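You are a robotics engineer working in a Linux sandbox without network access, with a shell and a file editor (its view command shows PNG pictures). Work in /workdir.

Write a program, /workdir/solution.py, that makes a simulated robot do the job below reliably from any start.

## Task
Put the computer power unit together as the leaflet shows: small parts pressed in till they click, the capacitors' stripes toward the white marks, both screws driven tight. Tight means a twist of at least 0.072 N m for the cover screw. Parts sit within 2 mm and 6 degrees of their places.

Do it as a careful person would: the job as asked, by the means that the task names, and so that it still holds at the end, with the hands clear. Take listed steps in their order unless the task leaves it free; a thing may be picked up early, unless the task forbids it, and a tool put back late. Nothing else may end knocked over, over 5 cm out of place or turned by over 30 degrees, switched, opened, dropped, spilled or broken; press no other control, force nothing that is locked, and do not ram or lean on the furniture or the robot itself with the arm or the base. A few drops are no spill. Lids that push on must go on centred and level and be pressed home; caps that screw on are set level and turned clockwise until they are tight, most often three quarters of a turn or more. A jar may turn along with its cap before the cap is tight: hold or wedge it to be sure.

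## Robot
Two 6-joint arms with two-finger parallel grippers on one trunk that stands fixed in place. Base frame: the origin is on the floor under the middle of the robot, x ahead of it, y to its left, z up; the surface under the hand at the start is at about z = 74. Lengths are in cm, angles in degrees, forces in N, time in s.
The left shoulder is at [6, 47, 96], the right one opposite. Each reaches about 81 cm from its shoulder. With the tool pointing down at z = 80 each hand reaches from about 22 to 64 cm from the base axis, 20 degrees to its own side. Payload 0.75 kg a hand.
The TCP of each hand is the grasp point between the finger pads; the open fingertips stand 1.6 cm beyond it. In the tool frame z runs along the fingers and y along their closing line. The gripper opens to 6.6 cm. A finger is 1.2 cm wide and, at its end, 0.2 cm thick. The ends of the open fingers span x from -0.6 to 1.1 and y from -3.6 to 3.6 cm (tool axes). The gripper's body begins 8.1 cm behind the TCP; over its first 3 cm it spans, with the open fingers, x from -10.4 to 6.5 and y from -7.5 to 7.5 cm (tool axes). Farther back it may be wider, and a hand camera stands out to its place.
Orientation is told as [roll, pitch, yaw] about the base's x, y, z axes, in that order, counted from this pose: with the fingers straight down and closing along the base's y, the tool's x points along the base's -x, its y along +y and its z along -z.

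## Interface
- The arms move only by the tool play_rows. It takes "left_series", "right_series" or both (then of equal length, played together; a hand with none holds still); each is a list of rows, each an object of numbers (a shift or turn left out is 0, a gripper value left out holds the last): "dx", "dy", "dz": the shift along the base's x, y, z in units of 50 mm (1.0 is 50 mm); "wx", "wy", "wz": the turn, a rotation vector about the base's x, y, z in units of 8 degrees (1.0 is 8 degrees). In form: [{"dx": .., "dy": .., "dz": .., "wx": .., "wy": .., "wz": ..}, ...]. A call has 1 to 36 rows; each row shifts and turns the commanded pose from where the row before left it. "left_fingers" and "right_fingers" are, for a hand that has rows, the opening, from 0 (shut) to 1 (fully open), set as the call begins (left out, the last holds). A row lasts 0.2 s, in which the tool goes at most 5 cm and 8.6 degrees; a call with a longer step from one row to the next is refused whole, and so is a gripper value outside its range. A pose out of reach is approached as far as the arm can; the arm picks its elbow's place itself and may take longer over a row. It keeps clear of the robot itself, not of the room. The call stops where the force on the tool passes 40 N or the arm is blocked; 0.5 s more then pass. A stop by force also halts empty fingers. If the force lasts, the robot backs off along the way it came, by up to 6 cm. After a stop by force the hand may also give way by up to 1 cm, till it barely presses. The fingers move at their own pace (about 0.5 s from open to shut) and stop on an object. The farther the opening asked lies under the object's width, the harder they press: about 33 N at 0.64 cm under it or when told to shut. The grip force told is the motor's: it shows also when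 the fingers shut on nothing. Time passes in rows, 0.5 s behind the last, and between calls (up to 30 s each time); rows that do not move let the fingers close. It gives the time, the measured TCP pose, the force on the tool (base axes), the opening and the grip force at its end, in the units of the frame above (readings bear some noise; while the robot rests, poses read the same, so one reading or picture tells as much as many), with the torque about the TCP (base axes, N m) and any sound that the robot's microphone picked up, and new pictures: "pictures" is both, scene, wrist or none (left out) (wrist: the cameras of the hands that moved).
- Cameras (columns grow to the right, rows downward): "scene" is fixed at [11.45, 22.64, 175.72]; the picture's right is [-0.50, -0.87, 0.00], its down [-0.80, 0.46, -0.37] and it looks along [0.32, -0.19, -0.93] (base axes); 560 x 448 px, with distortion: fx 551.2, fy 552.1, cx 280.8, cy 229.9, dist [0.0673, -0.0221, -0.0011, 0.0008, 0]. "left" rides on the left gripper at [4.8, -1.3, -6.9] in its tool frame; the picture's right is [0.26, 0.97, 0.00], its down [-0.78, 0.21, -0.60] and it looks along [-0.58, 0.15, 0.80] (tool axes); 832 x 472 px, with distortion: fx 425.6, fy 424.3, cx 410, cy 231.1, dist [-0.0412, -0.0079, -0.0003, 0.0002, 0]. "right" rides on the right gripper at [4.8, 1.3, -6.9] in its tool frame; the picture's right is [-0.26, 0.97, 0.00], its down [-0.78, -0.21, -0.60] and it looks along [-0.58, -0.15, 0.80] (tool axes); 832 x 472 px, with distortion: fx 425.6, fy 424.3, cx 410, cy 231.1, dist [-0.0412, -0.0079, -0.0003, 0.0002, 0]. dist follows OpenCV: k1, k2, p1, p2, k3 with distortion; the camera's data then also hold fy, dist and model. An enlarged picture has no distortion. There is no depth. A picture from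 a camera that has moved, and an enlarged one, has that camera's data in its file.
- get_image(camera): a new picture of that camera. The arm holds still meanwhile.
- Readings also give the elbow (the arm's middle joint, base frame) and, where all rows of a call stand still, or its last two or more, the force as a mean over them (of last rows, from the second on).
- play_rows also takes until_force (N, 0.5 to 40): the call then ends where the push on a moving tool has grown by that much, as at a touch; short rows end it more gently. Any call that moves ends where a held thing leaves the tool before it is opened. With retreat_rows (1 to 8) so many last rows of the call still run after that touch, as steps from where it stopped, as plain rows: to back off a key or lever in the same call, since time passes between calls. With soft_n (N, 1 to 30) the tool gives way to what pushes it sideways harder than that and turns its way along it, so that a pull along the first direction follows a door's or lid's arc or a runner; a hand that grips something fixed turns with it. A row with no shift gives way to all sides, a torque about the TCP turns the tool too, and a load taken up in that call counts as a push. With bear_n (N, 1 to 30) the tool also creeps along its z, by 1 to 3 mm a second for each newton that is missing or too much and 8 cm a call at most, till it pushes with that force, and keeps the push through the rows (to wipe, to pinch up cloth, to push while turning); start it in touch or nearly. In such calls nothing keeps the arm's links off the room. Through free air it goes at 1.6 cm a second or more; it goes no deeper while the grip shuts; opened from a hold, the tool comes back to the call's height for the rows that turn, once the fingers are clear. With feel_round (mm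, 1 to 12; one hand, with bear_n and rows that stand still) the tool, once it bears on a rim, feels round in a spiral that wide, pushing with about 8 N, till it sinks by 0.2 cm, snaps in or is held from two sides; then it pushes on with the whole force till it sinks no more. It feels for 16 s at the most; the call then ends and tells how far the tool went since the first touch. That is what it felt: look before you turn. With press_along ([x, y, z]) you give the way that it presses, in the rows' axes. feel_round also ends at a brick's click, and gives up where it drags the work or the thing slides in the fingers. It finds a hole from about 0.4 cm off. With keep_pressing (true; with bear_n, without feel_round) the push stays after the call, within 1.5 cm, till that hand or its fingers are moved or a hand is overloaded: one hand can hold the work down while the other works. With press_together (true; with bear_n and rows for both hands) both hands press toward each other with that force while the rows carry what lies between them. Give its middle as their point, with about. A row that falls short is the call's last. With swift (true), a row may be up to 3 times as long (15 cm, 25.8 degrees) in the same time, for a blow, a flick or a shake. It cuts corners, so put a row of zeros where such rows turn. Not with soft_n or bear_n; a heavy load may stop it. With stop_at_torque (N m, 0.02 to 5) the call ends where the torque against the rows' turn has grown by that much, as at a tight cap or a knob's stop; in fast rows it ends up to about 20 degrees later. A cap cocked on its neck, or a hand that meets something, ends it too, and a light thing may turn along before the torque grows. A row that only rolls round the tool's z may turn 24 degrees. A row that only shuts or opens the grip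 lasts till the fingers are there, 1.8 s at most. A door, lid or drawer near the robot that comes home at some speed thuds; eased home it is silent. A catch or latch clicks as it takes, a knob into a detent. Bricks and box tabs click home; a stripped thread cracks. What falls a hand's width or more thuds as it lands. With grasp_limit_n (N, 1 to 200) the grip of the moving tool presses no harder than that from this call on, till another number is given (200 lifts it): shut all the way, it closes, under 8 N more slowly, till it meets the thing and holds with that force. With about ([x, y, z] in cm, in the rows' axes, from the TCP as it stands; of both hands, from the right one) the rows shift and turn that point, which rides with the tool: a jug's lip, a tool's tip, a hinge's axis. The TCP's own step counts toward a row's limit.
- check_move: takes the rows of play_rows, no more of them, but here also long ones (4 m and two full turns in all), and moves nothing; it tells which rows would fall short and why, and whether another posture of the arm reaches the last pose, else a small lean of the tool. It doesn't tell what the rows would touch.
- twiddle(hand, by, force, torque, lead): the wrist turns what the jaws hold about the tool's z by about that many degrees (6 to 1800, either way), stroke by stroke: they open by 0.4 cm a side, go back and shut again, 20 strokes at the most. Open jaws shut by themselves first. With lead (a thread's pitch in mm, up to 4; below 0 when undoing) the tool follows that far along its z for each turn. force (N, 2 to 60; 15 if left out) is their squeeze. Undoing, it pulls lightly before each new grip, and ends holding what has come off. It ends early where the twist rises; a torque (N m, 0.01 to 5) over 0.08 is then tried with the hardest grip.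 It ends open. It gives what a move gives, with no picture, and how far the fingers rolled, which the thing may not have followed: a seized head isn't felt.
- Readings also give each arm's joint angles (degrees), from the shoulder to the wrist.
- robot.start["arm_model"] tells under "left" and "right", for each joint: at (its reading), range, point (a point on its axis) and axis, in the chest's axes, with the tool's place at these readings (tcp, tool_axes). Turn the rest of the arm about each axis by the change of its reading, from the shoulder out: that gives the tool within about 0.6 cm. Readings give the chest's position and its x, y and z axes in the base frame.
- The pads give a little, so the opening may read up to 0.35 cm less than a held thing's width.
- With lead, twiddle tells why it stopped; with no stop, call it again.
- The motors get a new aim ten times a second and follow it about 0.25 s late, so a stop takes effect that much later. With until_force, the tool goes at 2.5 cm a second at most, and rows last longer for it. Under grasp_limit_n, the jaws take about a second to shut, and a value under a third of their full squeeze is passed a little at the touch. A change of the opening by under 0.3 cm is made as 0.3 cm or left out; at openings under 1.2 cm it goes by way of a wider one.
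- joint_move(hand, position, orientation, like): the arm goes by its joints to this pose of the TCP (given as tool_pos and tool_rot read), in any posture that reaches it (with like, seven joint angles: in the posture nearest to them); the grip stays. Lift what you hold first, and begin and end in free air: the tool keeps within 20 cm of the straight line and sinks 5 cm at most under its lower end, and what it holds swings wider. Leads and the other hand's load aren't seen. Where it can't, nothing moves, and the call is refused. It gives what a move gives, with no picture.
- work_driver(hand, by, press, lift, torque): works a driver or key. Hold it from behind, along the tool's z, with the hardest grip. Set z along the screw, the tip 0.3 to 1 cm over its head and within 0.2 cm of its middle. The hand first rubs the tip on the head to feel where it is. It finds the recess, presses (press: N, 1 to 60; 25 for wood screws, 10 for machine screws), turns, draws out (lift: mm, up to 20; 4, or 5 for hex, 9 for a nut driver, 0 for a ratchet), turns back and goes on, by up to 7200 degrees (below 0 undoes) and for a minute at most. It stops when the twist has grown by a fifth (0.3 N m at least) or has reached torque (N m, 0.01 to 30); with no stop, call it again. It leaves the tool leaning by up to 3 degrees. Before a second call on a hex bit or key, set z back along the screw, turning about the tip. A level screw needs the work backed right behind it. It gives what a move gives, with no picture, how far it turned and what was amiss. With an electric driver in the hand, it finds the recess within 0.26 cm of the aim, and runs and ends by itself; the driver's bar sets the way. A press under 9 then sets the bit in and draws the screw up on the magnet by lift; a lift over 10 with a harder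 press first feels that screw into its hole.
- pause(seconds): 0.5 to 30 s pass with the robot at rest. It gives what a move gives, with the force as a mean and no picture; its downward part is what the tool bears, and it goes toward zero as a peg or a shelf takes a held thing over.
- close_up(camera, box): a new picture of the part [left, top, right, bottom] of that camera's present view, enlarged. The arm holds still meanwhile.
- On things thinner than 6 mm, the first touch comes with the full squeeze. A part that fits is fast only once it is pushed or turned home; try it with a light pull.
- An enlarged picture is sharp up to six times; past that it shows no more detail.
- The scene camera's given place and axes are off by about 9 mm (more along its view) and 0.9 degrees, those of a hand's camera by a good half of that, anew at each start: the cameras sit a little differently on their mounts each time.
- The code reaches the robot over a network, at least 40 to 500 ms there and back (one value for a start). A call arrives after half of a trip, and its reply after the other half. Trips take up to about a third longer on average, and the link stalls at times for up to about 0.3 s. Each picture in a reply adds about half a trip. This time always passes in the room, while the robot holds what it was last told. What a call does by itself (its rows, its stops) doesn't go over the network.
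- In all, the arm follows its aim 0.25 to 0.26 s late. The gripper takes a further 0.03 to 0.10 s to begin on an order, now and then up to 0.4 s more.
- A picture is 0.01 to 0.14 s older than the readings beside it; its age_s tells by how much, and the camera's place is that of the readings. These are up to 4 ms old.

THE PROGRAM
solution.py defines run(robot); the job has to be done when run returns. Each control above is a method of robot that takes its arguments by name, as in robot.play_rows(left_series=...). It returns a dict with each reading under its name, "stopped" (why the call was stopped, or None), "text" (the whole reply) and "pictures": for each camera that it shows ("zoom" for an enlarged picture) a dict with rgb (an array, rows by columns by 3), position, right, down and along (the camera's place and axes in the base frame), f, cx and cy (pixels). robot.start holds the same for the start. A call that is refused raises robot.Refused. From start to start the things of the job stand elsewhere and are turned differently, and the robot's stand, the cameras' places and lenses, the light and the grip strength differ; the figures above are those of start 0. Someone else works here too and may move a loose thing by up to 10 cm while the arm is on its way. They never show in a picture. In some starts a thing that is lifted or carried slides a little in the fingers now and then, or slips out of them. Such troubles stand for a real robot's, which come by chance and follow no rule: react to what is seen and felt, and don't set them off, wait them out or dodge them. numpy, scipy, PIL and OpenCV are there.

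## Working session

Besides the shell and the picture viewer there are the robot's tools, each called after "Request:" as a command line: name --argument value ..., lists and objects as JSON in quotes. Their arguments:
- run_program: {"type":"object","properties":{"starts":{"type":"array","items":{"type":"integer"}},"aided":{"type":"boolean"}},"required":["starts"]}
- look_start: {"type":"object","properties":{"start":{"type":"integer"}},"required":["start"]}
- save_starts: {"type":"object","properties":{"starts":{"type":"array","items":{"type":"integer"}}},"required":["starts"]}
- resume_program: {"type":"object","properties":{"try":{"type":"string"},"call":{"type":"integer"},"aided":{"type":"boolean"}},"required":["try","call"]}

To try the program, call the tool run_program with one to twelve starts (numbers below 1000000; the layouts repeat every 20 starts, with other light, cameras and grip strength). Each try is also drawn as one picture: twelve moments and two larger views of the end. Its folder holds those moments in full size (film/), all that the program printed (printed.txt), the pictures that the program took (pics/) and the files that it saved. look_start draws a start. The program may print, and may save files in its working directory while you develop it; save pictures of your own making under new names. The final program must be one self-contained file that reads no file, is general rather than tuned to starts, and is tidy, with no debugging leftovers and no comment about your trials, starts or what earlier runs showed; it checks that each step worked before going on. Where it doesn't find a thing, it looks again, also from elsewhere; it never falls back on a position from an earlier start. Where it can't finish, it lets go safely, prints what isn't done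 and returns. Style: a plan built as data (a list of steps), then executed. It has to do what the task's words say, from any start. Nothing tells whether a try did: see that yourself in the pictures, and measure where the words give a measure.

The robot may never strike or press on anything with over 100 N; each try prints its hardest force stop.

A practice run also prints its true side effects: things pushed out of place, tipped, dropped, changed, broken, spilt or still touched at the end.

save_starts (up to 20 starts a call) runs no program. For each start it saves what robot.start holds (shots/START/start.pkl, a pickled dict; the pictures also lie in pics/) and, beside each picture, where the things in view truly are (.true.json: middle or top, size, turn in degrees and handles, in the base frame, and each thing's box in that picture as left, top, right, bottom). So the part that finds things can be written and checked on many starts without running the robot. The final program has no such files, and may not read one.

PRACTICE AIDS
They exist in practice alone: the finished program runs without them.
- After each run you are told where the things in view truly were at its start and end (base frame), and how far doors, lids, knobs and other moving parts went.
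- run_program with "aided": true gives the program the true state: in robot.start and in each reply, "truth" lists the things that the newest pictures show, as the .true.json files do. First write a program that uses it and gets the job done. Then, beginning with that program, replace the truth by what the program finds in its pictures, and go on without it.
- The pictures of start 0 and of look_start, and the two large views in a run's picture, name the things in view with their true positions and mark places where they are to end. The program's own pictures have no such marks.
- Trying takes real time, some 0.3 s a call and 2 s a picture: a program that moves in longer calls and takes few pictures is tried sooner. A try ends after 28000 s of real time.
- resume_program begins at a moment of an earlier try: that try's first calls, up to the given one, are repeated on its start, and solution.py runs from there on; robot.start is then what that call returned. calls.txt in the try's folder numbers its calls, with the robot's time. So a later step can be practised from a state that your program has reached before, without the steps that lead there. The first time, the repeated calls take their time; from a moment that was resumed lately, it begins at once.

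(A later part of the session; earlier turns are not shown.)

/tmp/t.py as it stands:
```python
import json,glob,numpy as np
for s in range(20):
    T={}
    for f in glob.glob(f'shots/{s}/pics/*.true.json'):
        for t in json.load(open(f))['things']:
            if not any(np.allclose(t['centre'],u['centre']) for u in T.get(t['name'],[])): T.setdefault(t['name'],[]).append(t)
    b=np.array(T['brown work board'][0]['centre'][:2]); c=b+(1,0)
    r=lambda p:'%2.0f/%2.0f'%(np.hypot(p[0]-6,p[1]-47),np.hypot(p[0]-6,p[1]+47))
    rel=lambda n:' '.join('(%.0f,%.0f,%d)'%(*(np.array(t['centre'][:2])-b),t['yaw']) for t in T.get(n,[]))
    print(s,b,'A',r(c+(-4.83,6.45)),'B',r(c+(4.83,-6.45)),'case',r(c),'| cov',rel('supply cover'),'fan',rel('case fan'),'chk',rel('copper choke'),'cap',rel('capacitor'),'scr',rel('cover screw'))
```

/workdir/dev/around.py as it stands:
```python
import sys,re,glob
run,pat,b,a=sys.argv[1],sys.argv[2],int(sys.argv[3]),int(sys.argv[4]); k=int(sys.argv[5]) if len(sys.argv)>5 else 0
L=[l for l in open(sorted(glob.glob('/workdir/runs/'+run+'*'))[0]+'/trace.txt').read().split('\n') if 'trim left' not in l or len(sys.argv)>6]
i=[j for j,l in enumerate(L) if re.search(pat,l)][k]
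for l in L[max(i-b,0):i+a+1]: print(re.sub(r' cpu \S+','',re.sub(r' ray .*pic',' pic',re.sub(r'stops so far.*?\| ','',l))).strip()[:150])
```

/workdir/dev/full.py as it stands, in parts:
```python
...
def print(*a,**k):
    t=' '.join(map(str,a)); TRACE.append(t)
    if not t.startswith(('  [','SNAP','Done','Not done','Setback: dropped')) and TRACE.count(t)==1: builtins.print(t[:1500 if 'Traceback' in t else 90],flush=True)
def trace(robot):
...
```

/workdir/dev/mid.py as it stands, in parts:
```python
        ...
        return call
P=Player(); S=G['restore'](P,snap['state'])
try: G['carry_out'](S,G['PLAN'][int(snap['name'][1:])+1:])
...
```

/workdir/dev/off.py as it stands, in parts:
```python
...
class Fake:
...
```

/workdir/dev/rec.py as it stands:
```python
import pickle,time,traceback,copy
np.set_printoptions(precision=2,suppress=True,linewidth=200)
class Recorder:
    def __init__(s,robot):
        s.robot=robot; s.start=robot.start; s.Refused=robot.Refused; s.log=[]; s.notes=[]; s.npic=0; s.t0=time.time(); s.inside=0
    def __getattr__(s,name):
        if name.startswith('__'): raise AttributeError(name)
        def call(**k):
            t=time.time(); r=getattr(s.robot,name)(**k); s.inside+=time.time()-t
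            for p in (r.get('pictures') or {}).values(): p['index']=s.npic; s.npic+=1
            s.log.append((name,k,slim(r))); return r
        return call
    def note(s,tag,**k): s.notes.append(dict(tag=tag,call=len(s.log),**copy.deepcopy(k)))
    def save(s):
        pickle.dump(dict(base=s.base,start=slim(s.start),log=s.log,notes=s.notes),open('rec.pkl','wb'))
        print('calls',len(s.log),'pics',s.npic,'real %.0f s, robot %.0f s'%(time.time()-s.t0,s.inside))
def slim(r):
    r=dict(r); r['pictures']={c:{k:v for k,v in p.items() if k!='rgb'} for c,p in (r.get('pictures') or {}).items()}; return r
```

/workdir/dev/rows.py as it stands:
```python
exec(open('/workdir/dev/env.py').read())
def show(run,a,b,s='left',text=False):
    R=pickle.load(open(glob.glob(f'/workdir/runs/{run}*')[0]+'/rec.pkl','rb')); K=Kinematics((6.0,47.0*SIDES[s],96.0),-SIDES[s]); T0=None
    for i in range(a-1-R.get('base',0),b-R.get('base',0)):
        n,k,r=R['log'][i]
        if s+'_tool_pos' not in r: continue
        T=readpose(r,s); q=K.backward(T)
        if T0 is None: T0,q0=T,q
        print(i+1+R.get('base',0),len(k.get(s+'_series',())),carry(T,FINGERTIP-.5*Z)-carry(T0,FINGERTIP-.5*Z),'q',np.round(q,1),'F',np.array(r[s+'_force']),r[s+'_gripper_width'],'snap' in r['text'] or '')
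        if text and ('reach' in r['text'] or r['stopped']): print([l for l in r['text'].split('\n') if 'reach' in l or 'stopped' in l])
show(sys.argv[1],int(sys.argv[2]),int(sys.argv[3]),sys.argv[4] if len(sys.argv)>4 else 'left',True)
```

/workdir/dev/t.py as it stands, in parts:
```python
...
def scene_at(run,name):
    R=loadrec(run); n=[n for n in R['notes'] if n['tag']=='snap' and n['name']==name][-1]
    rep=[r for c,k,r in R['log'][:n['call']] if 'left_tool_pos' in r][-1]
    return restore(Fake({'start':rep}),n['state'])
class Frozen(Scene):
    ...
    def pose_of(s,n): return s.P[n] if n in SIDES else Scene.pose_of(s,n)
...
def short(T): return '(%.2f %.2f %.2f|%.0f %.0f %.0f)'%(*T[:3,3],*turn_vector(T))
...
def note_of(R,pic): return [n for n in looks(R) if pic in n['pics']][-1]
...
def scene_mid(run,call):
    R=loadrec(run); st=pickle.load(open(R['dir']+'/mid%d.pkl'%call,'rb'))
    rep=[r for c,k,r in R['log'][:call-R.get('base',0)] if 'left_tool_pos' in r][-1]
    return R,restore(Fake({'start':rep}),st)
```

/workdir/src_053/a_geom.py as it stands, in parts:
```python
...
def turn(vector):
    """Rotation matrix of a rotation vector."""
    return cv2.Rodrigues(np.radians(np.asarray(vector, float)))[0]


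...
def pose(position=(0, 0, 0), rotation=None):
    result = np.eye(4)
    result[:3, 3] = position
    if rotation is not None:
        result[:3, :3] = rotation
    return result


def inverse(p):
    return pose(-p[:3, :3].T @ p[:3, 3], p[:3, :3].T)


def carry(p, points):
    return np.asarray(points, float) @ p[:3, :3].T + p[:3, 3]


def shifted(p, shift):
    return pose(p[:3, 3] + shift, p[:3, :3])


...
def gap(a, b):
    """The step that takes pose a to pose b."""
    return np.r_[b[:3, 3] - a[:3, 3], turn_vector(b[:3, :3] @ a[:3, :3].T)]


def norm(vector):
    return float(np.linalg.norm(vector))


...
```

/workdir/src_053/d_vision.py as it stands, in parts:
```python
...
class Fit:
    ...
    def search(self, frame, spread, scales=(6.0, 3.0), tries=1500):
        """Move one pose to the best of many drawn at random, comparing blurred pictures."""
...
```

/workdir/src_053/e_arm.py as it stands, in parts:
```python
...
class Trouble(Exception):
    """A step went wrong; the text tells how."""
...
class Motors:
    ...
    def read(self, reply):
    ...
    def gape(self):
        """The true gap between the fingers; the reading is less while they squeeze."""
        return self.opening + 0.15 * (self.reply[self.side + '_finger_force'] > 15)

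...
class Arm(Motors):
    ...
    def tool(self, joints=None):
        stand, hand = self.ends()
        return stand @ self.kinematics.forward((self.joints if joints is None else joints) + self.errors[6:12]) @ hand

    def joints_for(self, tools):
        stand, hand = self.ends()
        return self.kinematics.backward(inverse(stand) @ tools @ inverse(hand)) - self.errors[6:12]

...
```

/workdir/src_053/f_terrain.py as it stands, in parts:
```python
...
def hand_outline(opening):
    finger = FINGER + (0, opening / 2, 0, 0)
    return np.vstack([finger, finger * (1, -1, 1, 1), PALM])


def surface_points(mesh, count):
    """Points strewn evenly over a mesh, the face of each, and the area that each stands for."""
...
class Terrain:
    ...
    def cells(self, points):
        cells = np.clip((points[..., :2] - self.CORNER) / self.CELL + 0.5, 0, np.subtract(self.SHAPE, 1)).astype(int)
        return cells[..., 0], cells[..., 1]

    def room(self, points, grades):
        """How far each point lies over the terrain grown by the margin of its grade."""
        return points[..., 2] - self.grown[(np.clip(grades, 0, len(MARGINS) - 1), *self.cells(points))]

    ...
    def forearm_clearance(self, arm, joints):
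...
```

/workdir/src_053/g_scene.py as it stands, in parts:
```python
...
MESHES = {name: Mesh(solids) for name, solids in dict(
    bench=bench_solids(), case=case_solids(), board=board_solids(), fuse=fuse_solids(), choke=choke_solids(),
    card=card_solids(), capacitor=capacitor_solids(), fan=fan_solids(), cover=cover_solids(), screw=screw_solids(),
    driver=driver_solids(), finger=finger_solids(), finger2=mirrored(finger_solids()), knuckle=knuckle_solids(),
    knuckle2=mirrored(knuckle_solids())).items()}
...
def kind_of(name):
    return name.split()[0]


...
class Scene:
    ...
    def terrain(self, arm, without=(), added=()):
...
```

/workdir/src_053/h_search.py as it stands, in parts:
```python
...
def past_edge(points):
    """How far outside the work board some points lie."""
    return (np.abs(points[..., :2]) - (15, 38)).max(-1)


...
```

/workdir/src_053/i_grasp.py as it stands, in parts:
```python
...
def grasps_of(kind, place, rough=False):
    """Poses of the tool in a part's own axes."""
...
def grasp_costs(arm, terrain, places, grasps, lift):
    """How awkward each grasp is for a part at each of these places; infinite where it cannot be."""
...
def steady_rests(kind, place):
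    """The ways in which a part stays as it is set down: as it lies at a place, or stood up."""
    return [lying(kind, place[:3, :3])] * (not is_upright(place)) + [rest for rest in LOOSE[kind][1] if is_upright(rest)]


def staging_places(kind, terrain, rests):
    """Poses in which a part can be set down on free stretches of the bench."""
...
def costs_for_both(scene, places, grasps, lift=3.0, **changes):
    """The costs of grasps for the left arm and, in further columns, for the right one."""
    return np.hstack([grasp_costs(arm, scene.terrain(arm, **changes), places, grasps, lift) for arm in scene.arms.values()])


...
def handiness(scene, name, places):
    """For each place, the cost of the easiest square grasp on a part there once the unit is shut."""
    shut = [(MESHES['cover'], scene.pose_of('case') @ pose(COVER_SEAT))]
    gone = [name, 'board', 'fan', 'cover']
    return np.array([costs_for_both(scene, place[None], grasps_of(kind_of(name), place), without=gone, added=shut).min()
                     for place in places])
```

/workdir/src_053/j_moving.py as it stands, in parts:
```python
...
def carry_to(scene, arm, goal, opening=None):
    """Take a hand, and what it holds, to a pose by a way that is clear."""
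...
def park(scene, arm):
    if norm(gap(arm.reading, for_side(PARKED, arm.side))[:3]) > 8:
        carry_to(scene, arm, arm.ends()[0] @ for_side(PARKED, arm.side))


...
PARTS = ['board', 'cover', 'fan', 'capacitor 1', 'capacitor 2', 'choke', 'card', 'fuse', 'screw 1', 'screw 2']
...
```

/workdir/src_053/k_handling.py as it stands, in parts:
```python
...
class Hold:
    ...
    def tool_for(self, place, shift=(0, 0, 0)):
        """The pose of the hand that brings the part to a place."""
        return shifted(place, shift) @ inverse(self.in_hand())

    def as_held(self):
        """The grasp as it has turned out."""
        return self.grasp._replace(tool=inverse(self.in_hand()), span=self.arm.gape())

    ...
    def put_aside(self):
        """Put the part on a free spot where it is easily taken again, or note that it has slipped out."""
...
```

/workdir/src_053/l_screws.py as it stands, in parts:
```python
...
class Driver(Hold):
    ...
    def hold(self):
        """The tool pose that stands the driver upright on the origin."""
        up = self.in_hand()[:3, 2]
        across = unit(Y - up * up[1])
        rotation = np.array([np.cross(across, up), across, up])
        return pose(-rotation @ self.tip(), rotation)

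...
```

View /workdir/v/a.png

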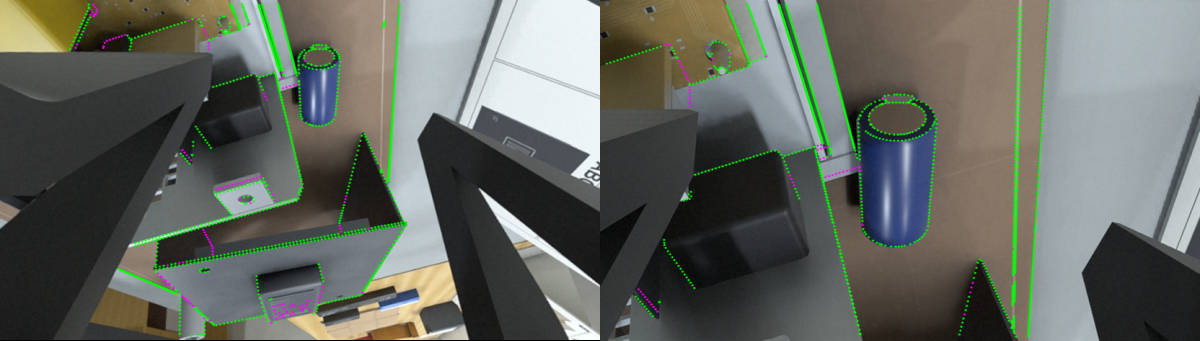

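```bash
cd /workdir && export OMP_NUM_THREADS=1 OPENBLAS_NUM_THREADS=1; cat > dev/moved.py <<'E'
import glob,re,numpy as np
n=0
for f in sorted(glob.glob('/workdir/runs/0[3-9]*/trace.txt')):
    L=open(f).read().split('\n'); last={}; picked=set()
    if not any('look the bench over' in l for l in L): continue
    n+=1
    for i,l in enumerate(L):
        m=re.search(r'picked (.*) opening',l)
        if m: picked.add(m[1])
        m=re.search(r'spotted (.*) \((\S+) (\S+) (\S+)\|(.*)\)',l)
        if m:
            p=np.array([float(m[2]),float(m[3])])
            if m[1] in last and m[1] not in picked and np.linalg.norm(p-last[m[1]][0])>1.5: print(f.split('/')[3],m[1],last[m[1]][0],last[m[1]][1],'->',p,m[5],'d %.1f'%np.linalg.norm(p-last[m[1]][0]),re.search(r't\d+',l)[0])
            last[m[1]]=(p,m[5])
print(n)
E
python3 dev/moved.py
```

```text
037_start14 fan [  0.77 -22.28] -0 -0 -111 -> [-16.25  -5.72] 0 0 90 d 23.7 t410
037_start14 fan [-16.25  -6.2 ] 0 0 90 -> [ 2.54 37.95] -0 0 -19 d 48.0 t2212
037_start15 capacitor 2 [-0.25 27.33] -83 -61 -82 -> [-2.42 33.03] -27 -88 -27 d 6.1 t894
037_start5 screw 2 [-13.09   0.95] 3 120 132 -> [ -4.16 -11.99] 26 -97 -120 d 15.7 t306
037_start5 cover [  5.21 -23.15] -0 -0 12 -> [  5.94 -17.9 ] -0 0 12 d 5.3 t1300
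037_start9 choke [-2.86 28.46] 50 -99 -94 -> [ 1.32 31.78] 41 -104 -102 d 5.3 t410
037_start9 screw 2 [-13.23  -6.94] 9 111 132 -> [-11.57  26.42] 82 1 2 d 33.4 t2031
037_start9 screw 2 [-11.57  26.42] 82 1 2 -> [-12.76  -2.97] 9 -111 -134 d 29.4 t2119
037_start9 screw 2 [-12.76  -2.97] 9 -111 -134 -> [-11.37  24.95] 7 -113 -134 d 28.0 t2292
039_start29 screw 2 [-12.87  -2.6 ] 80 4 4 -> [-12.98  -5.01] 16 108 127 d 2.4 t1716
039_start31 screw 2 [ 5.43 33.54] 14 -109 -128 -> [ -2.11 -28.23] 80 2 2 d 62.2 t1089
039_start31 screw 2 [ -2.11 -28.23] 80 2 2 -> [  2.66 -22.79] 74 -28 -36 d 7.2 t1715
043_start34 screw 1 [-11.38  -7.64] 15 106 129 -> [-12.66 -10.5 ] 19 102 127 d 3.1 t130
043_start38 choke [ 5.16 34.57] 93 -22 -20 -> [-3.69 35.27] 93 -25 -24 d 8.9 t330
043_start42 screw 1 [13.59  5.39] 72 -34 -42 -> [11.77  8.59] 68 51 61 d 3.7 t137
044_start47 choke [ 3.86 29.63] 12 125 117 -> [ 8.96 33.86] 13 125 116 d 6.6 t349
044_start50 capacitor 1 [14.   -4.47] 42 -86 41 -> [17.09 -7.95] -33 -93 -29 d 4.7 t1303
044_start50 capacitor 1 [17.09 -7.95] -33 -93 -29 -> [12.28 -9.14] -96 -45 -98 d 5.0 t1611
044_start50 capacitor 1 [12.28 -9.14] -96 -45 -98 -> [15.15 -5.71] 38 -82 39 d 4.5 t1827
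044_start55 screw 1 [-12.37  20.12] 57 -68 -82 -> [-7.77 23.43] 74 -29 -35 d 5.7 t1494
045_start20 screw 1 [-13.31  -6.8 ] 9 109 133 -> [-5.41 -9.1 ] 74 37 44 d 8.2 t1797
045_start22 fan [-9.48 35.45] 0 0 -24 -> [-8.98 31.82] -0 -0 -110 d 3.7 t2032
045_start31 screw 2 [ 5.4  33.51] 9 -112 -131 -> [ -2.08 -28.12] 79 1 1 d 62.1 t1604
046_start60 capacitor 1 [11.75 36.9 ] 29 -96 25 -> [ 7.7  32.49] 28 -87 28 d 6.0 t918
046_start63 capacitor 1 [-3.55 22.25] 74 -66 74 -> [ 3.78 24.36] 58 -75 58 d 7.6 t644
049_start69 screw 2 [-12.86  -2.64] 80 4 4 -> [-9.49  0.54] 57 68 83 d 4.6 t2189
053_start81 capacitor 2 [  0.28 -12.29] 50 -81 50 -> [ -5.46 -18.47] 46 -81 45 d 8.4 t694
053_start84 capacitor 1 [12.96 -5.  ] -70 -67 -72 -> [  9.63 -10.58] -83 -70 -72 d 6.5 t571
053_start85 fan [ 7.16 34.03] 0 0 -121 -> [ 3.48 33.13] 0 -0 -31 d 3.8 t40
053_start91 fan [18.05 29.69] 0 0 54 -> [14.56 29.33] 0 0 92 d 3.5 t48
88
```

```bash
cd /workdir && export OMP_NUM_THREADS=1 OPENBLAS_NUM_THREADS=1; cat > dev/mc.py <<'E'
exec(open('/workdir/dev/t.py').read())
import sys
runs={}
for d in sorted(glob.glob('/workdir/runs/04[69]_*')+glob.glob('/workdir/runs/053_*')):
    if 'SNAP s5' in open(d+'/trace.txt').read() and 'SNAP s0' in open(d+'/trace.txt').read(): runs[int(d.split('start')[1])%20]=d.split('/')[-1]
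rng=np.random.default_rng(int(sys.argv[1]))
def best(S,name,without=()):
    here=S.pose_of(name); G=grasps_of(kind_of(name),here)
    c=costs_for_both(S,here[None],G,without=without).min()
    if np.isinf(c): c=costs_for_both(S,here[None],grasps_of(kind_of(name),here,True),without=without).min()+100
    return c
tot=bad=0
for lay,run in sorted(runs.items()):
    if lay%2!=int(sys.argv[1])%2: continue
    for snap,name in (('s3','choke'),('s5','capacitor 1'),('s5','capacitor 2'),('s1','screw 1'),('s1','screw 2')):
        S=scene_at(run,snap); start=S.pose_of(name); k=kind_of(name); T=S.terrain(S.arms['left'],[name]); n=0
        for _ in range(200):
            a=rng.uniform(0,360); P=shifted(start,turn(a*Z)@X*rng.uniform(5,10)); P[:3,:3]=turn(rng.uniform(-20,20)*Z)@P[:3,:3]
            pts=carry(P,surface_points(MESHES[k],80)[0])
            if np.abs(T.grown[2][T.cells(pts)]-0.32).max()>0.05 or past_edge(pts).max()>-0.3: continue
            S.beliefs[name]=S.beliefs[name]._replace(mean=P); c=best(S,name); tot+=1; n+=1
            if np.isinf(c):
                bad+=1; others=[o for o in PARTS if o!=name and S.beliefs[o].parent=='world']
                print(lay,name,short(P),'alone',round(best(S,name,others),1),'no cover',round(best(S,name,['cover']),1),flush=True)
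            if n==4: break
print(tot,bad)
E
(timeout 570 python3 dev/mc.py 0 > /tmp/mc0.txt 2>&1 & timeout 570 python3 dev/mc.py 1 > /tmp/mc1.txt 2>&1; wait); cat /tmp/mc0.txt /tmp/mc1.txt
```

```text
0 screw 2 (2.98 -8.97 0.23|79 27 30) alone 100.4 no cover 100.4
4 capacitor 1 (13.28 -12.51 1.06|-63 -70 -66) alone 100.6 no cover 100.6
12 screw 2 (14.52 -15.20 0.23|64 -52 -65) alone 1.5 no cover 1.5
198 3
15 capacitor 1 (10.38 -6.81 1.08|-100 -45 -100) alone 102.5 no cover 102.5
17 capacitor 2 (10.94 4.29 1.11|98 -46 99) alone inf no cover inf
19 screw 1 (3.26 11.48 0.23|60 59 74) alone 0.3 no cover inf
19 screw 2 (-3.78 -26.54 0.23|5 113 135) alone 0.5 no cover 0.5
19 screw 2 (-4.90 -25.22 0.23|6 113 135) alone 0.4 no cover 0.4
200 5
```

```bash
cd /workdir && export OMP_NUM_THREADS=1 OPENBLAS_NUM_THREADS=1; python3 dev/mid.py 053_start86 357; python3 dev/rows.py 053_start86 349 358 right | cut -c1-400; cat > /tmp/a.py <<'E'
exec(open('/workdir/dev/t.py').read())
R,S=scene_mid('053_start86',357)
arm=S.arms['right']; T=S.terrain(arm); tool=arm.tool(); print(short(tool),arm.joints,short(arm.reading))
o=hand_outline(arm.opening)
for lift in (0,1.5,3,5,7,9,12,15,18,22):
    t=shifted(tool,lift*Z); j=arm.joints_for(t); p=carry(t,o[:,:3]); r=T.room(p,o[:,3].astype(int)); m=np.argmin(r)
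    print(lift,j,r.min().round(2),o[m],p[m],T.forearm_clearance(arm,j[None]))
for c,k,r in R['log'][340:360]:
    if c=='check_move' or 'out of reach' in r['text']: print(c,r['text'][:600])
E
python3 /tmp/a.py
```

```text
Setback: the right hand was stopped short of its goal.
saved 357 capacitor 1
349 11 [0. 0. 0.] q [  63.2   22.   115.2  -13.7   41.1 -117.7] F [1.5 1.3 3.5] 2.05 
352 18 [-0.01  0.22 -1.04] q [ 69.6  22.7 121.1 -39.   34.1 -88.8] F [1.2 1.8 2.4] 2.05 
353 4 [-0.02  0.2  -1.06] q [ 69.6  22.7 121.2 -39.1  34.1 -88.8] F [0.8 1.6 2.3] 2.05 
354 4 [-0.04  0.18 -1.08] q [ 69.6  22.7 121.2 -39.1  34.1 -88.7] F [0.6 1.7 2.3] 2.05 
355 4 [-0.04  0.15 -1.1 ] q [ 69.6  22.7 121.3 -39.2  34.  -88.7] F [0.9 0.8 3.1] 2.05 
356 4 [-0.05  0.14 -1.11] q [ 69.6  22.8 121.2 -39.2  34.1 -88.6] F [1.2 1.4 2.9] 2.05 
["right hand out of reach, approached as far as the arm can: row 2 (row 2: the arm would meet the robot's body; short by 0.3 cm and 1.0 degrees)"]
357 5 [-0.1  -0.05 -0.56] q [ 69.7  21.8 121.2 -38.   35.3 -89.9] F [ 1.   1.5 -7.3] 2.05 
358 3 [-0.1  -0.03 -0.54] q [ 69.7  21.8 121.3 -38.2  35.2 -89.7] F [ 0.9  2.1 -6.2] 2.05 
(-12.76 -14.74 3.86|-177 -8 -31) [ 69.65  21.84 121.24 -37.98  35.28 -89.89] (25.60 -14.56 79.15|174 16 34)
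0 [ 69.65  21.84 121.24 -37.98  35.28 -89.89] 0.18 [-10.15  -2.1   -9.51   3.  ] [-25.72 -13.74   9.26] [8.47]
1.5 [ 69.64  19.5  121.01 -35.85  37.41 -92.47] 1.68 [-10.15  -2.1   -9.51   3.  ] [-25.72 -13.74  10.76] [9.96]
3 [ 69.64  17.25 120.62 -33.95  39.65 -94.83] 3.18 [-10.15  -2.1   -9.51   3.  ] [-25.72 -13.74  12.26] [11.46]
5 [ 69.63  14.4  119.88 -31.73  42.76 -97.69] 5.18 [-10.15  -2.1   -9.51   3.  ] [-25.72 -13.74  14.26] [13.45]
7 [  69.61   11.75  118.88  -29.84   45.99 -100.24] 7.18 [-10.15  -2.1   -9.51   3.  ] [-25.72 -13.74  16.26] [15.45]
9 [  69.6     9.3   117.62  -28.23   49.31 -102.54] 9.18 [-10.15  -2.1   -9.51   3.  ] [-25.72 -13.74  18.26] [17.44]
12 [  69.59    6.05  115.27  -26.26   54.42 -105.59] 12.18 [-10.15  -2.1   -9.51   3.  ] [-25.72 -13.74  21.26] [20.44]
15 [  69.57    3.31  112.36  -24.73   59.62 -108.26] 15.18 [-10.15  -2.1   -9.51   3.  ] [-25.72 -13.74  24.26] [23.43]
18 [  69.56    1.11  108.92  -23.55   64.88 -110.63] 18.18 [-10.15  -2.1   -9.51   3.  ] [-25.72 -13.74  27.26] [26.43]
22 [  69.53   -0.99  103.5   -22.41   71.93 -113.47] 22.18 [-10.15  -2.1   -9.51   3.  ] [-25.72 -13.74  31.26] [30.42]
play_rows time: 606.2
left_tool_pos: [27.61, 47.44, 110.09]
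left_tool_rot: [-1.0, 0.0, 1.9]
left_force: [0.6, -0.9, 0.0]
left_moment: [0.03, -0.01, 0.06]
left_gripper_width: 6.59
left_finger_force: 0.2
left_joint angles: [-2.1, -26.4, 0.0, 107.7, 1.0, 98.8, -0.1]
left_elbow: [-2.02, 46.69, 125.5]
right_tool_pos: [25.65, -14.38, 78.6]
right_tool_rot: [4.2, 21.9, -168.4]
right_force: [1.2, 1.4, 2.9]
right_moment: [-0.11, 0.03, 0.02]
right_gripper_width: 2.05
right_finger_force: 32.9
right_joint angles: [69.7, 22.8, 0.0, 121.2, -39.2, 34.1, -88.7]
right_elbow: [11.89, -31.0, 121.4]
right hand out of reach,
```

```bash
cd /workdir && export OMP_NUM_THREADS=1 OPENBLAS_NUM_THREADS=1; cat > /tmp/a.py <<'E'
exec(open('/workdir/dev/t.py').read())
R,S=scene_mid('053_start86',357)
arm=S.arms['right']; T=S.terrain(arm); print(short(S.pose_of('capacitor 1')), arm.opening)
old=way_to
def way_to(arm,goal,terrain,outline):
    print('goal',short(goal),arm.joints_for(goal))
    for nm,t0 in (('start',arm.tool()),('goal',goal)):
        for lift in (0,3,9,22):
            t=shifted(t0,lift*Z); p=carry(t,outline[:,:3]); r=terrain.room(p,outline[:,3].astype(int)); m=np.argmin(r)
            print(nm,lift,arm.joints_for(t),r.min().round(2),outline[m],p[m])
    r=old(arm,goal,terrain,outline); print(r is None); raise Trouble('x')
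for f in (lambda: park(S,arm),lambda:S.hold.put_aside()):
    try: f()
    except Exception as e: print(repr(e))
E
python3 /tmp/a.py; cat dev/off.py | cut -c1-200 | head -30; grep -n "JOINT_LOW\b" src/a_geom.py
```

```text
(-10.97 -14.55 3.04|6 -104 3) 2.05
goal (-10.52 -48.70 34.95|0 180 -0) [ -1.8  -25.45 107.33  -2.97 100.72  -4.93]
start 0 [ 69.65  21.84 121.24 -37.98  35.28 -89.89] 0.18 [-10.15  -2.1   -9.51   3.  ] [-25.72 -13.74   9.26]
start 3 [ 69.64  17.25 120.62 -33.95  39.65 -94.83] 3.18 [-10.15  -2.1   -9.51   3.  ] [-25.72 -13.74  12.26]
start 9 [  69.6     9.3   117.62  -28.23   49.31 -102.54] 9.18 [-10.15  -2.1   -9.51   3.  ] [-25.72 -13.74  18.26]
start 22 [  69.53   -0.99  103.5   -22.41   71.93 -113.47] 22.18 [-10.15  -2.1   -9.51   3.  ] [-25.72 -13.74  31.26]
goal 0 [ -1.8  -25.45 107.33  -2.97 100.72  -4.93] 33.57 [ 0.89 -0.07  2.42  1.  ] [-11.41 -48.77  32.53]
goal 3 [ -1.81 -24.36 100.67  -2.97 106.29  -4.95] 36.57 [ 0.89 -0.07  2.42  1.  ] [-11.41 -48.77  35.53]
goal 9 [ -1.83 -20.53  85.46  -2.97 117.67  -4.98] 42.57 [ 0.89 -0.07  2.42  1.  ] [-11.41 -48.77  41.53]
goal 22 [ -1.88   4.32  23.71  -3.   154.57  -5.08] 55.57 [ 0.89 -0.07  2.42  1.  ] [-11.41 -48.77  54.53]
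False
Trouble('x')
AttributeError("'Fake' object has no attribute 'play_rows'")
exec(open('/workdir/dev/env.py').read())
class Fake:
    def __init__(s,R): s.start=R['start']
def truth_of(R):
    T={}
    for r in [R['start']]+[l[2] for l in R['log']]:
        for t in r.get('truth') or []:
            if not any(u['centre']==t['centre'] for u in T.get(t['name'],[])): T.setdefault(t['name'],[]).append(t)
    return T
def survey_views(R):
    """yields (scene, arm, tag, picture) in order, with readings set"""
    S=Scene(Fake(R)); notes={n['call']:n for n in R['notes']}
    for i,(name,k,r) in enumerate(R['log']):
        for a in S.arms.values():
            if name=='play_rows' and a.side+'_series' in k: a.read(r)
        if i+1 in notes:
            n=notes[i+1]; a=S.arms[n['side']]
            if n['tag']=='high': a.mount=n['mount']
            yield S,a,n['tag'],picof(R,r['pictures'][a.side])
def register(S,a,pic,R):
    own=View(pic,'base',a.reading@a.mount); p=R['start']['pictures']['scene']; sc=View(p,'base',camera_pose(p))
    v=View(pic,a.side,a.mount,finger_bodies(a.side,a.opening,True)); out=[]
    for stand in (inverse(locate_bench([own])),inverse(locate_bench([own,sc])),S.arms['left'].ends()[0]):
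        a.stand=stand
        f=S.fit(a,[v]); f.search(a.side,a.belief().spread,(16,8,4)).refine(12,8,5,4); out.append((f.support()[0],stand,f))
        if out[-1][0]>0.68: break
    _,a.stand,f=max(out,key=lambda o:o[0]); return f
KIND={'supply cover':'cover','case fan':'fan','capacitor':'capacitor','copper choke':'choke','cover screw':'screw'}
83:JOINT_LOW = np.array([-175.0, -104.0, 2.0, -175.0, -105.0, -175.0])
```

```bash
cd /workdir && export OMP_NUM_THREADS=1 OPENBLAS_NUM_THREADS=1; python3 dev/rows.py 053_start86 357 400 right | cut -c1-200; python3 dev/mid.py 053_start86 358; cat > /tmp/a.py <<'E'
exec(open('/workdir/dev/t.py').read())
R,S=scene_mid('053_start86',358)
Fake.play_rows=lambda s,**k: s.start
Fake.check_move=lambda s,**k: {'text':''}
arm=S.arms['right']; T=S.terrain(arm); print(short(S.pose_of('capacitor 1')), arm.opening)
old=way_to
def way_to(arm,goal,terrain,outline):
    print('goal',short(goal),arm.joints_for(goal))
    for nm,t0 in (('start',arm.tool()),('goal',goal)):
        for lift in (0,3,9,22):
            t=shifted(t0,lift*Z); p=carry(t,outline[:,:3]); r=terrain.room(p,outline[:,3].astype(int)); m=np.argmin(r)
            print(nm,lift,arm.joints_for(t),r.min().round(2),outline[m],p[m])
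    r=old(arm,goal,terrain,outline); print(r is None); raise Trouble('x')
for f in (lambda:S.hold.put_aside(),):
    try: f()
    except Exception as e: print(repr(e))
E
python3 /tmp/a.py
```

```text
357 5 [0. 0. 0.] q [ 69.7  21.8 121.2 -38.   35.3 -89.9] F [ 1.   1.5 -7.3] 2.05 
358 3 [0.   0.02 0.02] q [ 69.7  21.8 121.3 -38.2  35.2 -89.7] F [ 0.9  2.1 -6.2] 2.05 
359 3 [0.01 0.13 0.19] q [ 69.7  21.6 121.2 -38.   35.3 -89.8] F [ 0.5  2.4 -4.8] 2.05 
360 3 [0.02 0.21 0.29] q [ 69.8  21.5 121.1 -38.   35.3 -89.8] F [ 0.1  0.8 -3.2] 2.05 
361 3 [0.01 0.23 0.39] q [ 69.8  21.3 121.2 -37.9  35.4 -90. ] F [-0.2  1.9 -3.2] 2.05 
362 3 [0.02 0.27 0.41] q [ 69.8  21.3 121.1 -38.1  35.4 -89.9] F [-0.3  1.9 -1.4] 2.05 
363 3 [0.02 0.29 0.44] q [ 69.8  21.2 121.1 -38.   35.3 -89.9] F [ 0.8  0.  -2.7] 2.05 
364 3 [0.   0.29 0.5 ] q [ 69.8  21.1 121.2 -37.9  35.4 -90. ] F [ 0.7  0.1 -1.2] 2.05 
365 3 [0.   0.3  0.52] q [ 69.8  21.1 121.1 -37.9  35.4 -90.1] F [-0.5 -0.1 -0.8] 2.05 
366 5 [-0.07  0.27 -0.46] q [ 69.8  22.5 121.6 -39.6  33.7 -88.2] F [0.8 1.1 4.7] 2.05 
367 4 [ 0.01  0.17 -0.43] q [ 69.8  22.4 121.8 -40.1  33.7 -87.9] F [0.7 2.7 2.4] 2.94 
368 11 [-0.16 -0.11  2.35] q [ 69.8  17.9 121.4 -35.2  38.1 -93.1] F [ 0.1 -0.6 -6.6] 2.94 
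369 36 [ -5.94 -31.64  33.18] q [ 20.8 -39.  111.6 -12.  108.1 -30.8] F [-1.1  1.9 -5.7] 2.94 
370 12 [  0.38 -34.    30.55] q [ -0.8 -25.5 107.5  -3.4 101.2  -4.1] F [-5.5  0.2 -4.1] 2.94 
Setback: the right hand was stopped short of its goal.
saved 358 capacitor 1
(-10.97 -14.53 3.06|6 -104 3) 2.05
goal (-12.35 -14.48 4.38|179 9 11) [  63.08   22.62  114.89  -12.57   41.62 -118.6 ]
start 0 [ 69.68  21.79 121.31 -38.16  35.18 -89.7 ] 0.18 [-10.15  -2.1   -9.51   3.  ] [-25.72 -13.74   9.26]
start 3 [ 69.66  17.2  120.68 -34.09  39.54 -94.68] 3.18 [-10.15  -2.1   -9.51   3.  ] [-25.72 -13.74  12.26]
start 9 [  69.63    9.25  117.68  -28.33   49.2  -102.45] 9.18 [-10.15  -2.1   -9.51   3.  ] [-25.72 -13.74  18.26]
start 22 [  69.56   -1.05  103.55  -22.46   71.82 -113.42] 22.18 [-10.15  -2.1   -9.51   3.  ] [-25.72 -13.74  31.26]
goal 0 [  63.08   22.62  114.89  -12.57   41.62 -118.6 ] 1.86 [-1.55 -0.06  2.19  1.  ] [-13.62 -14.56   2.02]
goal 3 [  63.06   18.55  113.97  -11.68   46.54 -119.81] 4.86 [-1.55 -0.06  2.19  1.  ] [-13.62 -14.56   5.02]
goal 9 [  63.03   11.63  110.43  -10.41   56.89 -121.78] 10.86 [-1.55 -0.06  2.19  1.  ] [-13.62 -14.56  11.02]
goal 22 [  62.97    3.25   95.14   -9.16   80.4  -124.91] 23.86 [-1.55 -0.06  2.19  1.  ] [-13.62 -14.56  24.02]
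False
Trouble('x')Traceback (most recent call last):
  File "/workdir/dev/rows.py", line 11, in <module>
    show(sys.argv[1],int(sys.argv[2]),int(sys.argv[3]),sys.argv[4] if len(sys.argv)>4 else 'left',True)
    ~~~~^^^^^^^^^^^^^^^^^^^^^^^^^^^^^^^^^^^^^^^^^^^^^^^^^^^^^^^^^^^^^^^^^^^^^^^^^^^^^^^^^^^^^^^^^^^^^^^
  File "/workdir/dev/rows.py", line 5, in show
    n,k,r=R['log'][i]
          ~~~~~~~~^^^
IndexError: list index out of range
```

```bash
cd /workdir && export OMP_NUM_THREADS=1 OPENBLAS_NUM_THREADS=1; sed -e "s|^P=Player()|old=G['way_to']\ndef wt(arm,goal,terrain,outline):\n    r=old(arm,goal,terrain,outline)\n    if r is None: print('NONE',goal[:3,3],arm.joints_for(goal),arm.tool()[:3,3],terrain.clearance(goal[None],outline),terrain.clearance(arm.tool()[None],outline)); pickle.dump((goal,outline),open('/tmp/g.pkl','wb'))\n    return r\nG['way_to']=wt\nP=Player()|" dev/mid.py > /tmp/mid2.py; python3 /tmp/mid2.py 053_start86 360
```

```text
Setback: the right hand was stopped short of its goal.
DIVERGED at 360 play_rows get_image
```

```bash
cd /workdir && export OMP_NUM_THREADS=1 OPENBLAS_NUM_THREADS=1; cat > /tmp/a.py <<'E'
exec(open('/workdir/dev/t.py').read())
R,S=scene_mid('053_start86',358)
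Fake.play_rows=lambda s,**k: s.start
arm=S.arms['right']; H=S.hold; name=H.name; scene=S; self=H
self.grasp = self.as_held()._replace(width=arm.gape())
places = staging_places(kind_of(name), scene.terrain(arm), steady_rests(kind_of(name), self.rest) or [np.eye(4)])
costs = np.min([grasp_costs(arm, scene.terrain(arm), pose(height * Z) @ places, [self.grasp], 3.0)[:, 0] + 10 * height for height in (0.4, 0.8, 1.3)], 0)
costs += 0.03 * np.linalg.norm(places[:, :3, 3] - arm.tool()[:3, 3], axis=1)
best = np.argsort(costs)[:24]
c = costs[best] + np.minimum(handiness(scene, name, places[best]), 10)
for k in np.argsort(c)[:10]:
    P=places[best[k]]
    try: carry_to(S,arm,H.tool_for(P,2*Z)); r='ok'
    except Trouble as e: r=e
    print(c[k].round(2),short(P),arm.joints_for(H.tool_for(P,2*Z)),arm.joints_for(H.tool_for(P)),r)
E
python3 /tmp/a.py; sed -n 75,131p src/a_geom.py
```

```text
4.12 (-10.79 -14.31 1.17|5 -91 3) [  63.08   22.62  114.89  -12.57   41.62 -118.6 ] [  63.09   25.53  115.18  -13.29   38.46 -117.68] ok
4.23 (-10.45 -20.50 1.17|-11 -91 -12) [  58.53   17.71  123.87  -14.27   39.53 -101.49] [  58.54   20.96  124.17  -15.29   36.05 -100.22] ok
4.47 (-14.06 -18.86 1.17|109 -33 106) [ 51.26  18.53 122.42   8.69  42.25  73.31] [ 51.27  21.72 122.73   9.62  38.84  72.14] ok
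4.6 (-14.22 -20.87 1.17|-114 -27 -113) [ 53.11  20.94 118.05   2.25  49.82  20.42] [ 53.12  23.96 118.35   2.55  46.51  20.  ] ok
4.69 (-10.58 -19.13 1.17|21 -89 19) [  57.01   16.17  126.62  -10.33   33.78 -145.84] [  57.02   19.54  126.94  -11.22   30.13 -144.82] ok
4.71 (-14.21 -15.94 1.17|-101 -44 -100) [ 59.34  26.99 106.81  -0.16  55.58   8.56] [ 59.35  29.65 107.1   -0.04  52.63   8.38] ok
4.72 (-14.62 -15.37 1.17|-114 -27 -113) [ 58.36  26.54 107.65   2.63  54.25  25.72] [ 58.37  29.23 107.94   2.88  51.29  25.35] ok
4.72 (-14.81 -14.69 1.17|-126 -7 -124) [ 57.59  25.82 109.01   5.06  52.06  43.2 ] [ 57.59  28.55 109.29   5.45  49.07  42.63] ok
4.74 (-10.98 -13.63 1.17|21 -89 19) [  62.31   21.87  116.28  -10.33   38.82 -140.92] [  62.32   24.83  116.57  -10.96   35.6  -140.14] ok
4.79 (-14.35 -19.50 1.17|120 -14 118) [ 51.52  19.48 120.7    7.25  45.34  54.9 ] [ 51.53  22.6  121.     7.96  41.98  53.96] ok
def tool_rotation(yaw, lean=0.0, roll=0.0):
    """Fingers down, turned by yaw; a lean over 0 lowers the camera's side."""
    return turn(yaw * Z) @ turn(-lean * Y) @ turn(roll * X) @ DOWN


# ---------------------------------------------------------------- kinematics

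UPPER_ARM, UPPER_ARM_BEND, FOREARM, HAND = 30.585, 11.227, 30.0, 19.97
JOINT_LOW = np.array([-175.0, -104.0, 2.0, -175.0, -105.0, -175.0])
JOINT_HIGH = np.array([175.0, 70.0, 178.0, 175.0, 126.0, 175.0])


class Kinematics:
    """Joint angles to tool pose and back, for one arm."""

    def __init__(self, shoulder, sense):
        self.shoulder = np.asarray(shoulder, float)
        self.sense = sense

    def chain(self, q):
        """The tool pose, and the point and axis of each joint."""
        s = self.sense
        base = turn(s * q[0] * Z)
        elbow = self.shoulder + UPPER_ARM * base @ turn((q[1] + UPPER_ARM_BEND) * Y)[:, 2]
        fore = base @ turn((q[1] + q[2]) * Y) @ turn(s * q[3] * Z)
        wrist = elbow + FOREARM * fore[:, 2]
        tool = fore @ turn(q[4] * Y) @ turn(s * q[5] * Z)
        points = np.array([self.shoulder, self.shoulder, elbow, wrist, wrist, wrist])
        axes = np.array([s * Z, base[:, 1], base[:, 1], s * fore[:, 2], fore[:, 1], s * tool[:, 2]])
        return pose(wrist + HAND * tool[:, 2], tool), points, axes

    def forward(self, q):
        return self.chain(q)[0]

    def jacobian(self, q):
        tool, points, axes = self.chain(q)
        return np.vstack([np.radians(np.cross(axes, tool[:3, 3] - points)).T, axes.T])

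    def backward(self, tools):
        """Joint angles with the elbow up for a pose or a stack of poses; NaN where out of reach."""
        wrist = tools[..., :3, 3] - HAND * tools[..., :3, 2] - self.shoulder
        reach = np.linalg.norm(wrist, axis=-1)
        reach = np.where((reach > 8.0) & (reach < UPPER_ARM + FOREARM + 0.3), np.minimum(reach, UPPER_ARM + FOREARM - 0.01), np.nan)
        swing = np.arctan2(wrist[..., 1], wrist[..., 0])
        slope = np.arccos(wrist[..., 2] / reach)
        upper = slope - np.arccos((UPPER_ARM**2 + reach**2 - FOREARM**2) / (2 * UPPER_ARM * reach))
        lower = slope + np.arccos((FOREARM**2 + reach**2 - UPPER_ARM**2) / (2 * FOREARM * reach))
        outward = np.stack([np.cos(swing), np.sin(swing), 0 * swing], -1)
        along = outward * np.sin(lower)[..., None] + Z * np.cos(lower)[..., None]
        across = np.cross(Z, outward)
        rest = np.stack([np.cross(across, along), across, along], -2) @ tools[..., :3, :3]
        bend = np.arccos(np.clip(rest[..., 2, 2], -1, 1))
        twist = np.arctan2(rest[..., 1, 2], rest[..., 0, 2])
        roll = np.arctan2(rest[..., 2, 1], -rest[..., 2, 0])
        upper = upper - np.radians(UPPER_ARM_BEND)
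        s = self.sense
        return np.degrees(np.stack([s * swing, upper, lower - upper, s * twist, bend, s * roll], -1))
```

```bash
cd /workdir && export OMP_NUM_THREADS=1 OPENBLAS_NUM_THREADS=1; cat > /tmp/a.py <<'E'
exec(open('/workdir/dev/t.py').read())
R,S=scene_mid('053_start86',358)
n=note_of(R,94); P=n['poses']
for k in S.beliefs: print(k,S.beliefs[k].parent,n['parents'][k],gap(S.beliefs[k].mean,inverse(P[n['parents'][k]])@P[k]).round(2), short(P[k]))
E
python3 /tmp/a.py; tail -12 runs/053_start86/calls.txt | cut -c1-200; python3 dev/around.py 053_start86 'stopped short' 8 18 0 1| cut -c1-140
```

```text
case world world [ 0. -0.  0.  0.  0.  0.] (0.89 -0.01 0.05|-0 1 0)
board case case [-0.  0.  0. -0.  0. -0.] (1.00 0.64 1.12|0 0 1)
fuse board board [ 0. -0. -0.  0.  0.  0.] (-4.29 1.86 2.22|1 0 1)
card board board [ 0. -0.  0. -0. -0.  0.] (-2.37 -0.33 1.28|-0 0 1)
driver world world [0. 0. 0. 0. 0. 0.] (-8.96 -31.11 0.01|0 1 0)
fan world world [0. 0. 0. 0. 0. 0.] (10.10 34.35 -0.01|0 0 -48)
capacitor 1 right right [ -0.04  -0.05   0.57  -0.46 -16.09  -0.83] (-10.63 -14.23 2.98|5 -76 5)
choke board board [ 0.  0. -0.  0. -0.  0.] (0.40 3.59 1.21|0 1 -179)
screw 1 world world [0. 0. 0. 0. 0. 0.] (-8.42 10.41 0.20|73 36 44)
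capacitor 2 world world [-0. -0. -0.  0.  0. -0.] (8.06 9.33 1.10|-13 -90 -15)
cover world world [ 0.  0.  0. -0. -0.  0.] (5.05 -19.52 0.05|-0 0 -0)
screw 2 world world [-0.01 -0.01  0.   -1.08 -0.78 -2.7 ] (-11.01 -17.61 0.24|34 -91 -113)
359 621.1 s play_rows
360 633.5 s play_rows
361 645.1 s play_rows
362 657.1 s play_rows
363 669.3 s play_rows
364 682.2 s play_rows
365 695.0 s play_rows
366 708.1 s play_rows
367 709.8 s play_rows
368 712.7 s play_rows
369 721.1 s play_rows
370 724.4 s play_rows
[338 t563] look rz reg 0.75/570 capacitor 1 0.70/150 (13.57 -1.38 1.11|36 -85 35) pic 91
[340 t566] trim left [ 0.02  0.01  0.03  0.25 -1.1  -0.1 ]
[342 t570] trim left [ 0.05  0.    0.06  0.27 -1.24 -0.14]
[345 t575] look rz reg 0.73/353 capacitor 1 0.56/144 (13.44 -1.22 4.27|46 -88 38) pic 92
[345 t575] picked capacitor 1 opening 2.05
[349 t595] travel right (-12.13 -14.39 4.67|-179 -9 -13) q [  63   22  115  -14   41 -118]
[351 t595] look rwz reg 0.81/157 capacitor 1 0.70/196 (-11.62 -14.17 2.73|5 -76 4) pic 94
[356 t606] PLAY right False: right hand out of reach, approached as far as the arm can: row 2 (row 2: the arm would meet the robot's body; s
Setback: the right hand was stopped short of its goal.
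Setback: the right hand finds no clear way.
Setback: the right hand finds no clear way.
Setback: the right hand finds no clear way.
Setback: the right hand finds no clear way.
Could not press in the first capacitor: the right hand finds no clear way.
Not done: press in the first capacitor; press in the second capacitor; slide in the fan; have the screws within reach still; put on the cove
Setback: the right hand finds no clear way.
Setback: the right hand finds no clear way.
Setback: the right hand finds no clear way.
Setback: the right hand finds no clear way.
Trouble in clearing the hands: the right hand finds no clear way.
calls 370 pics 95 real 1021 s, robot 699 s
```

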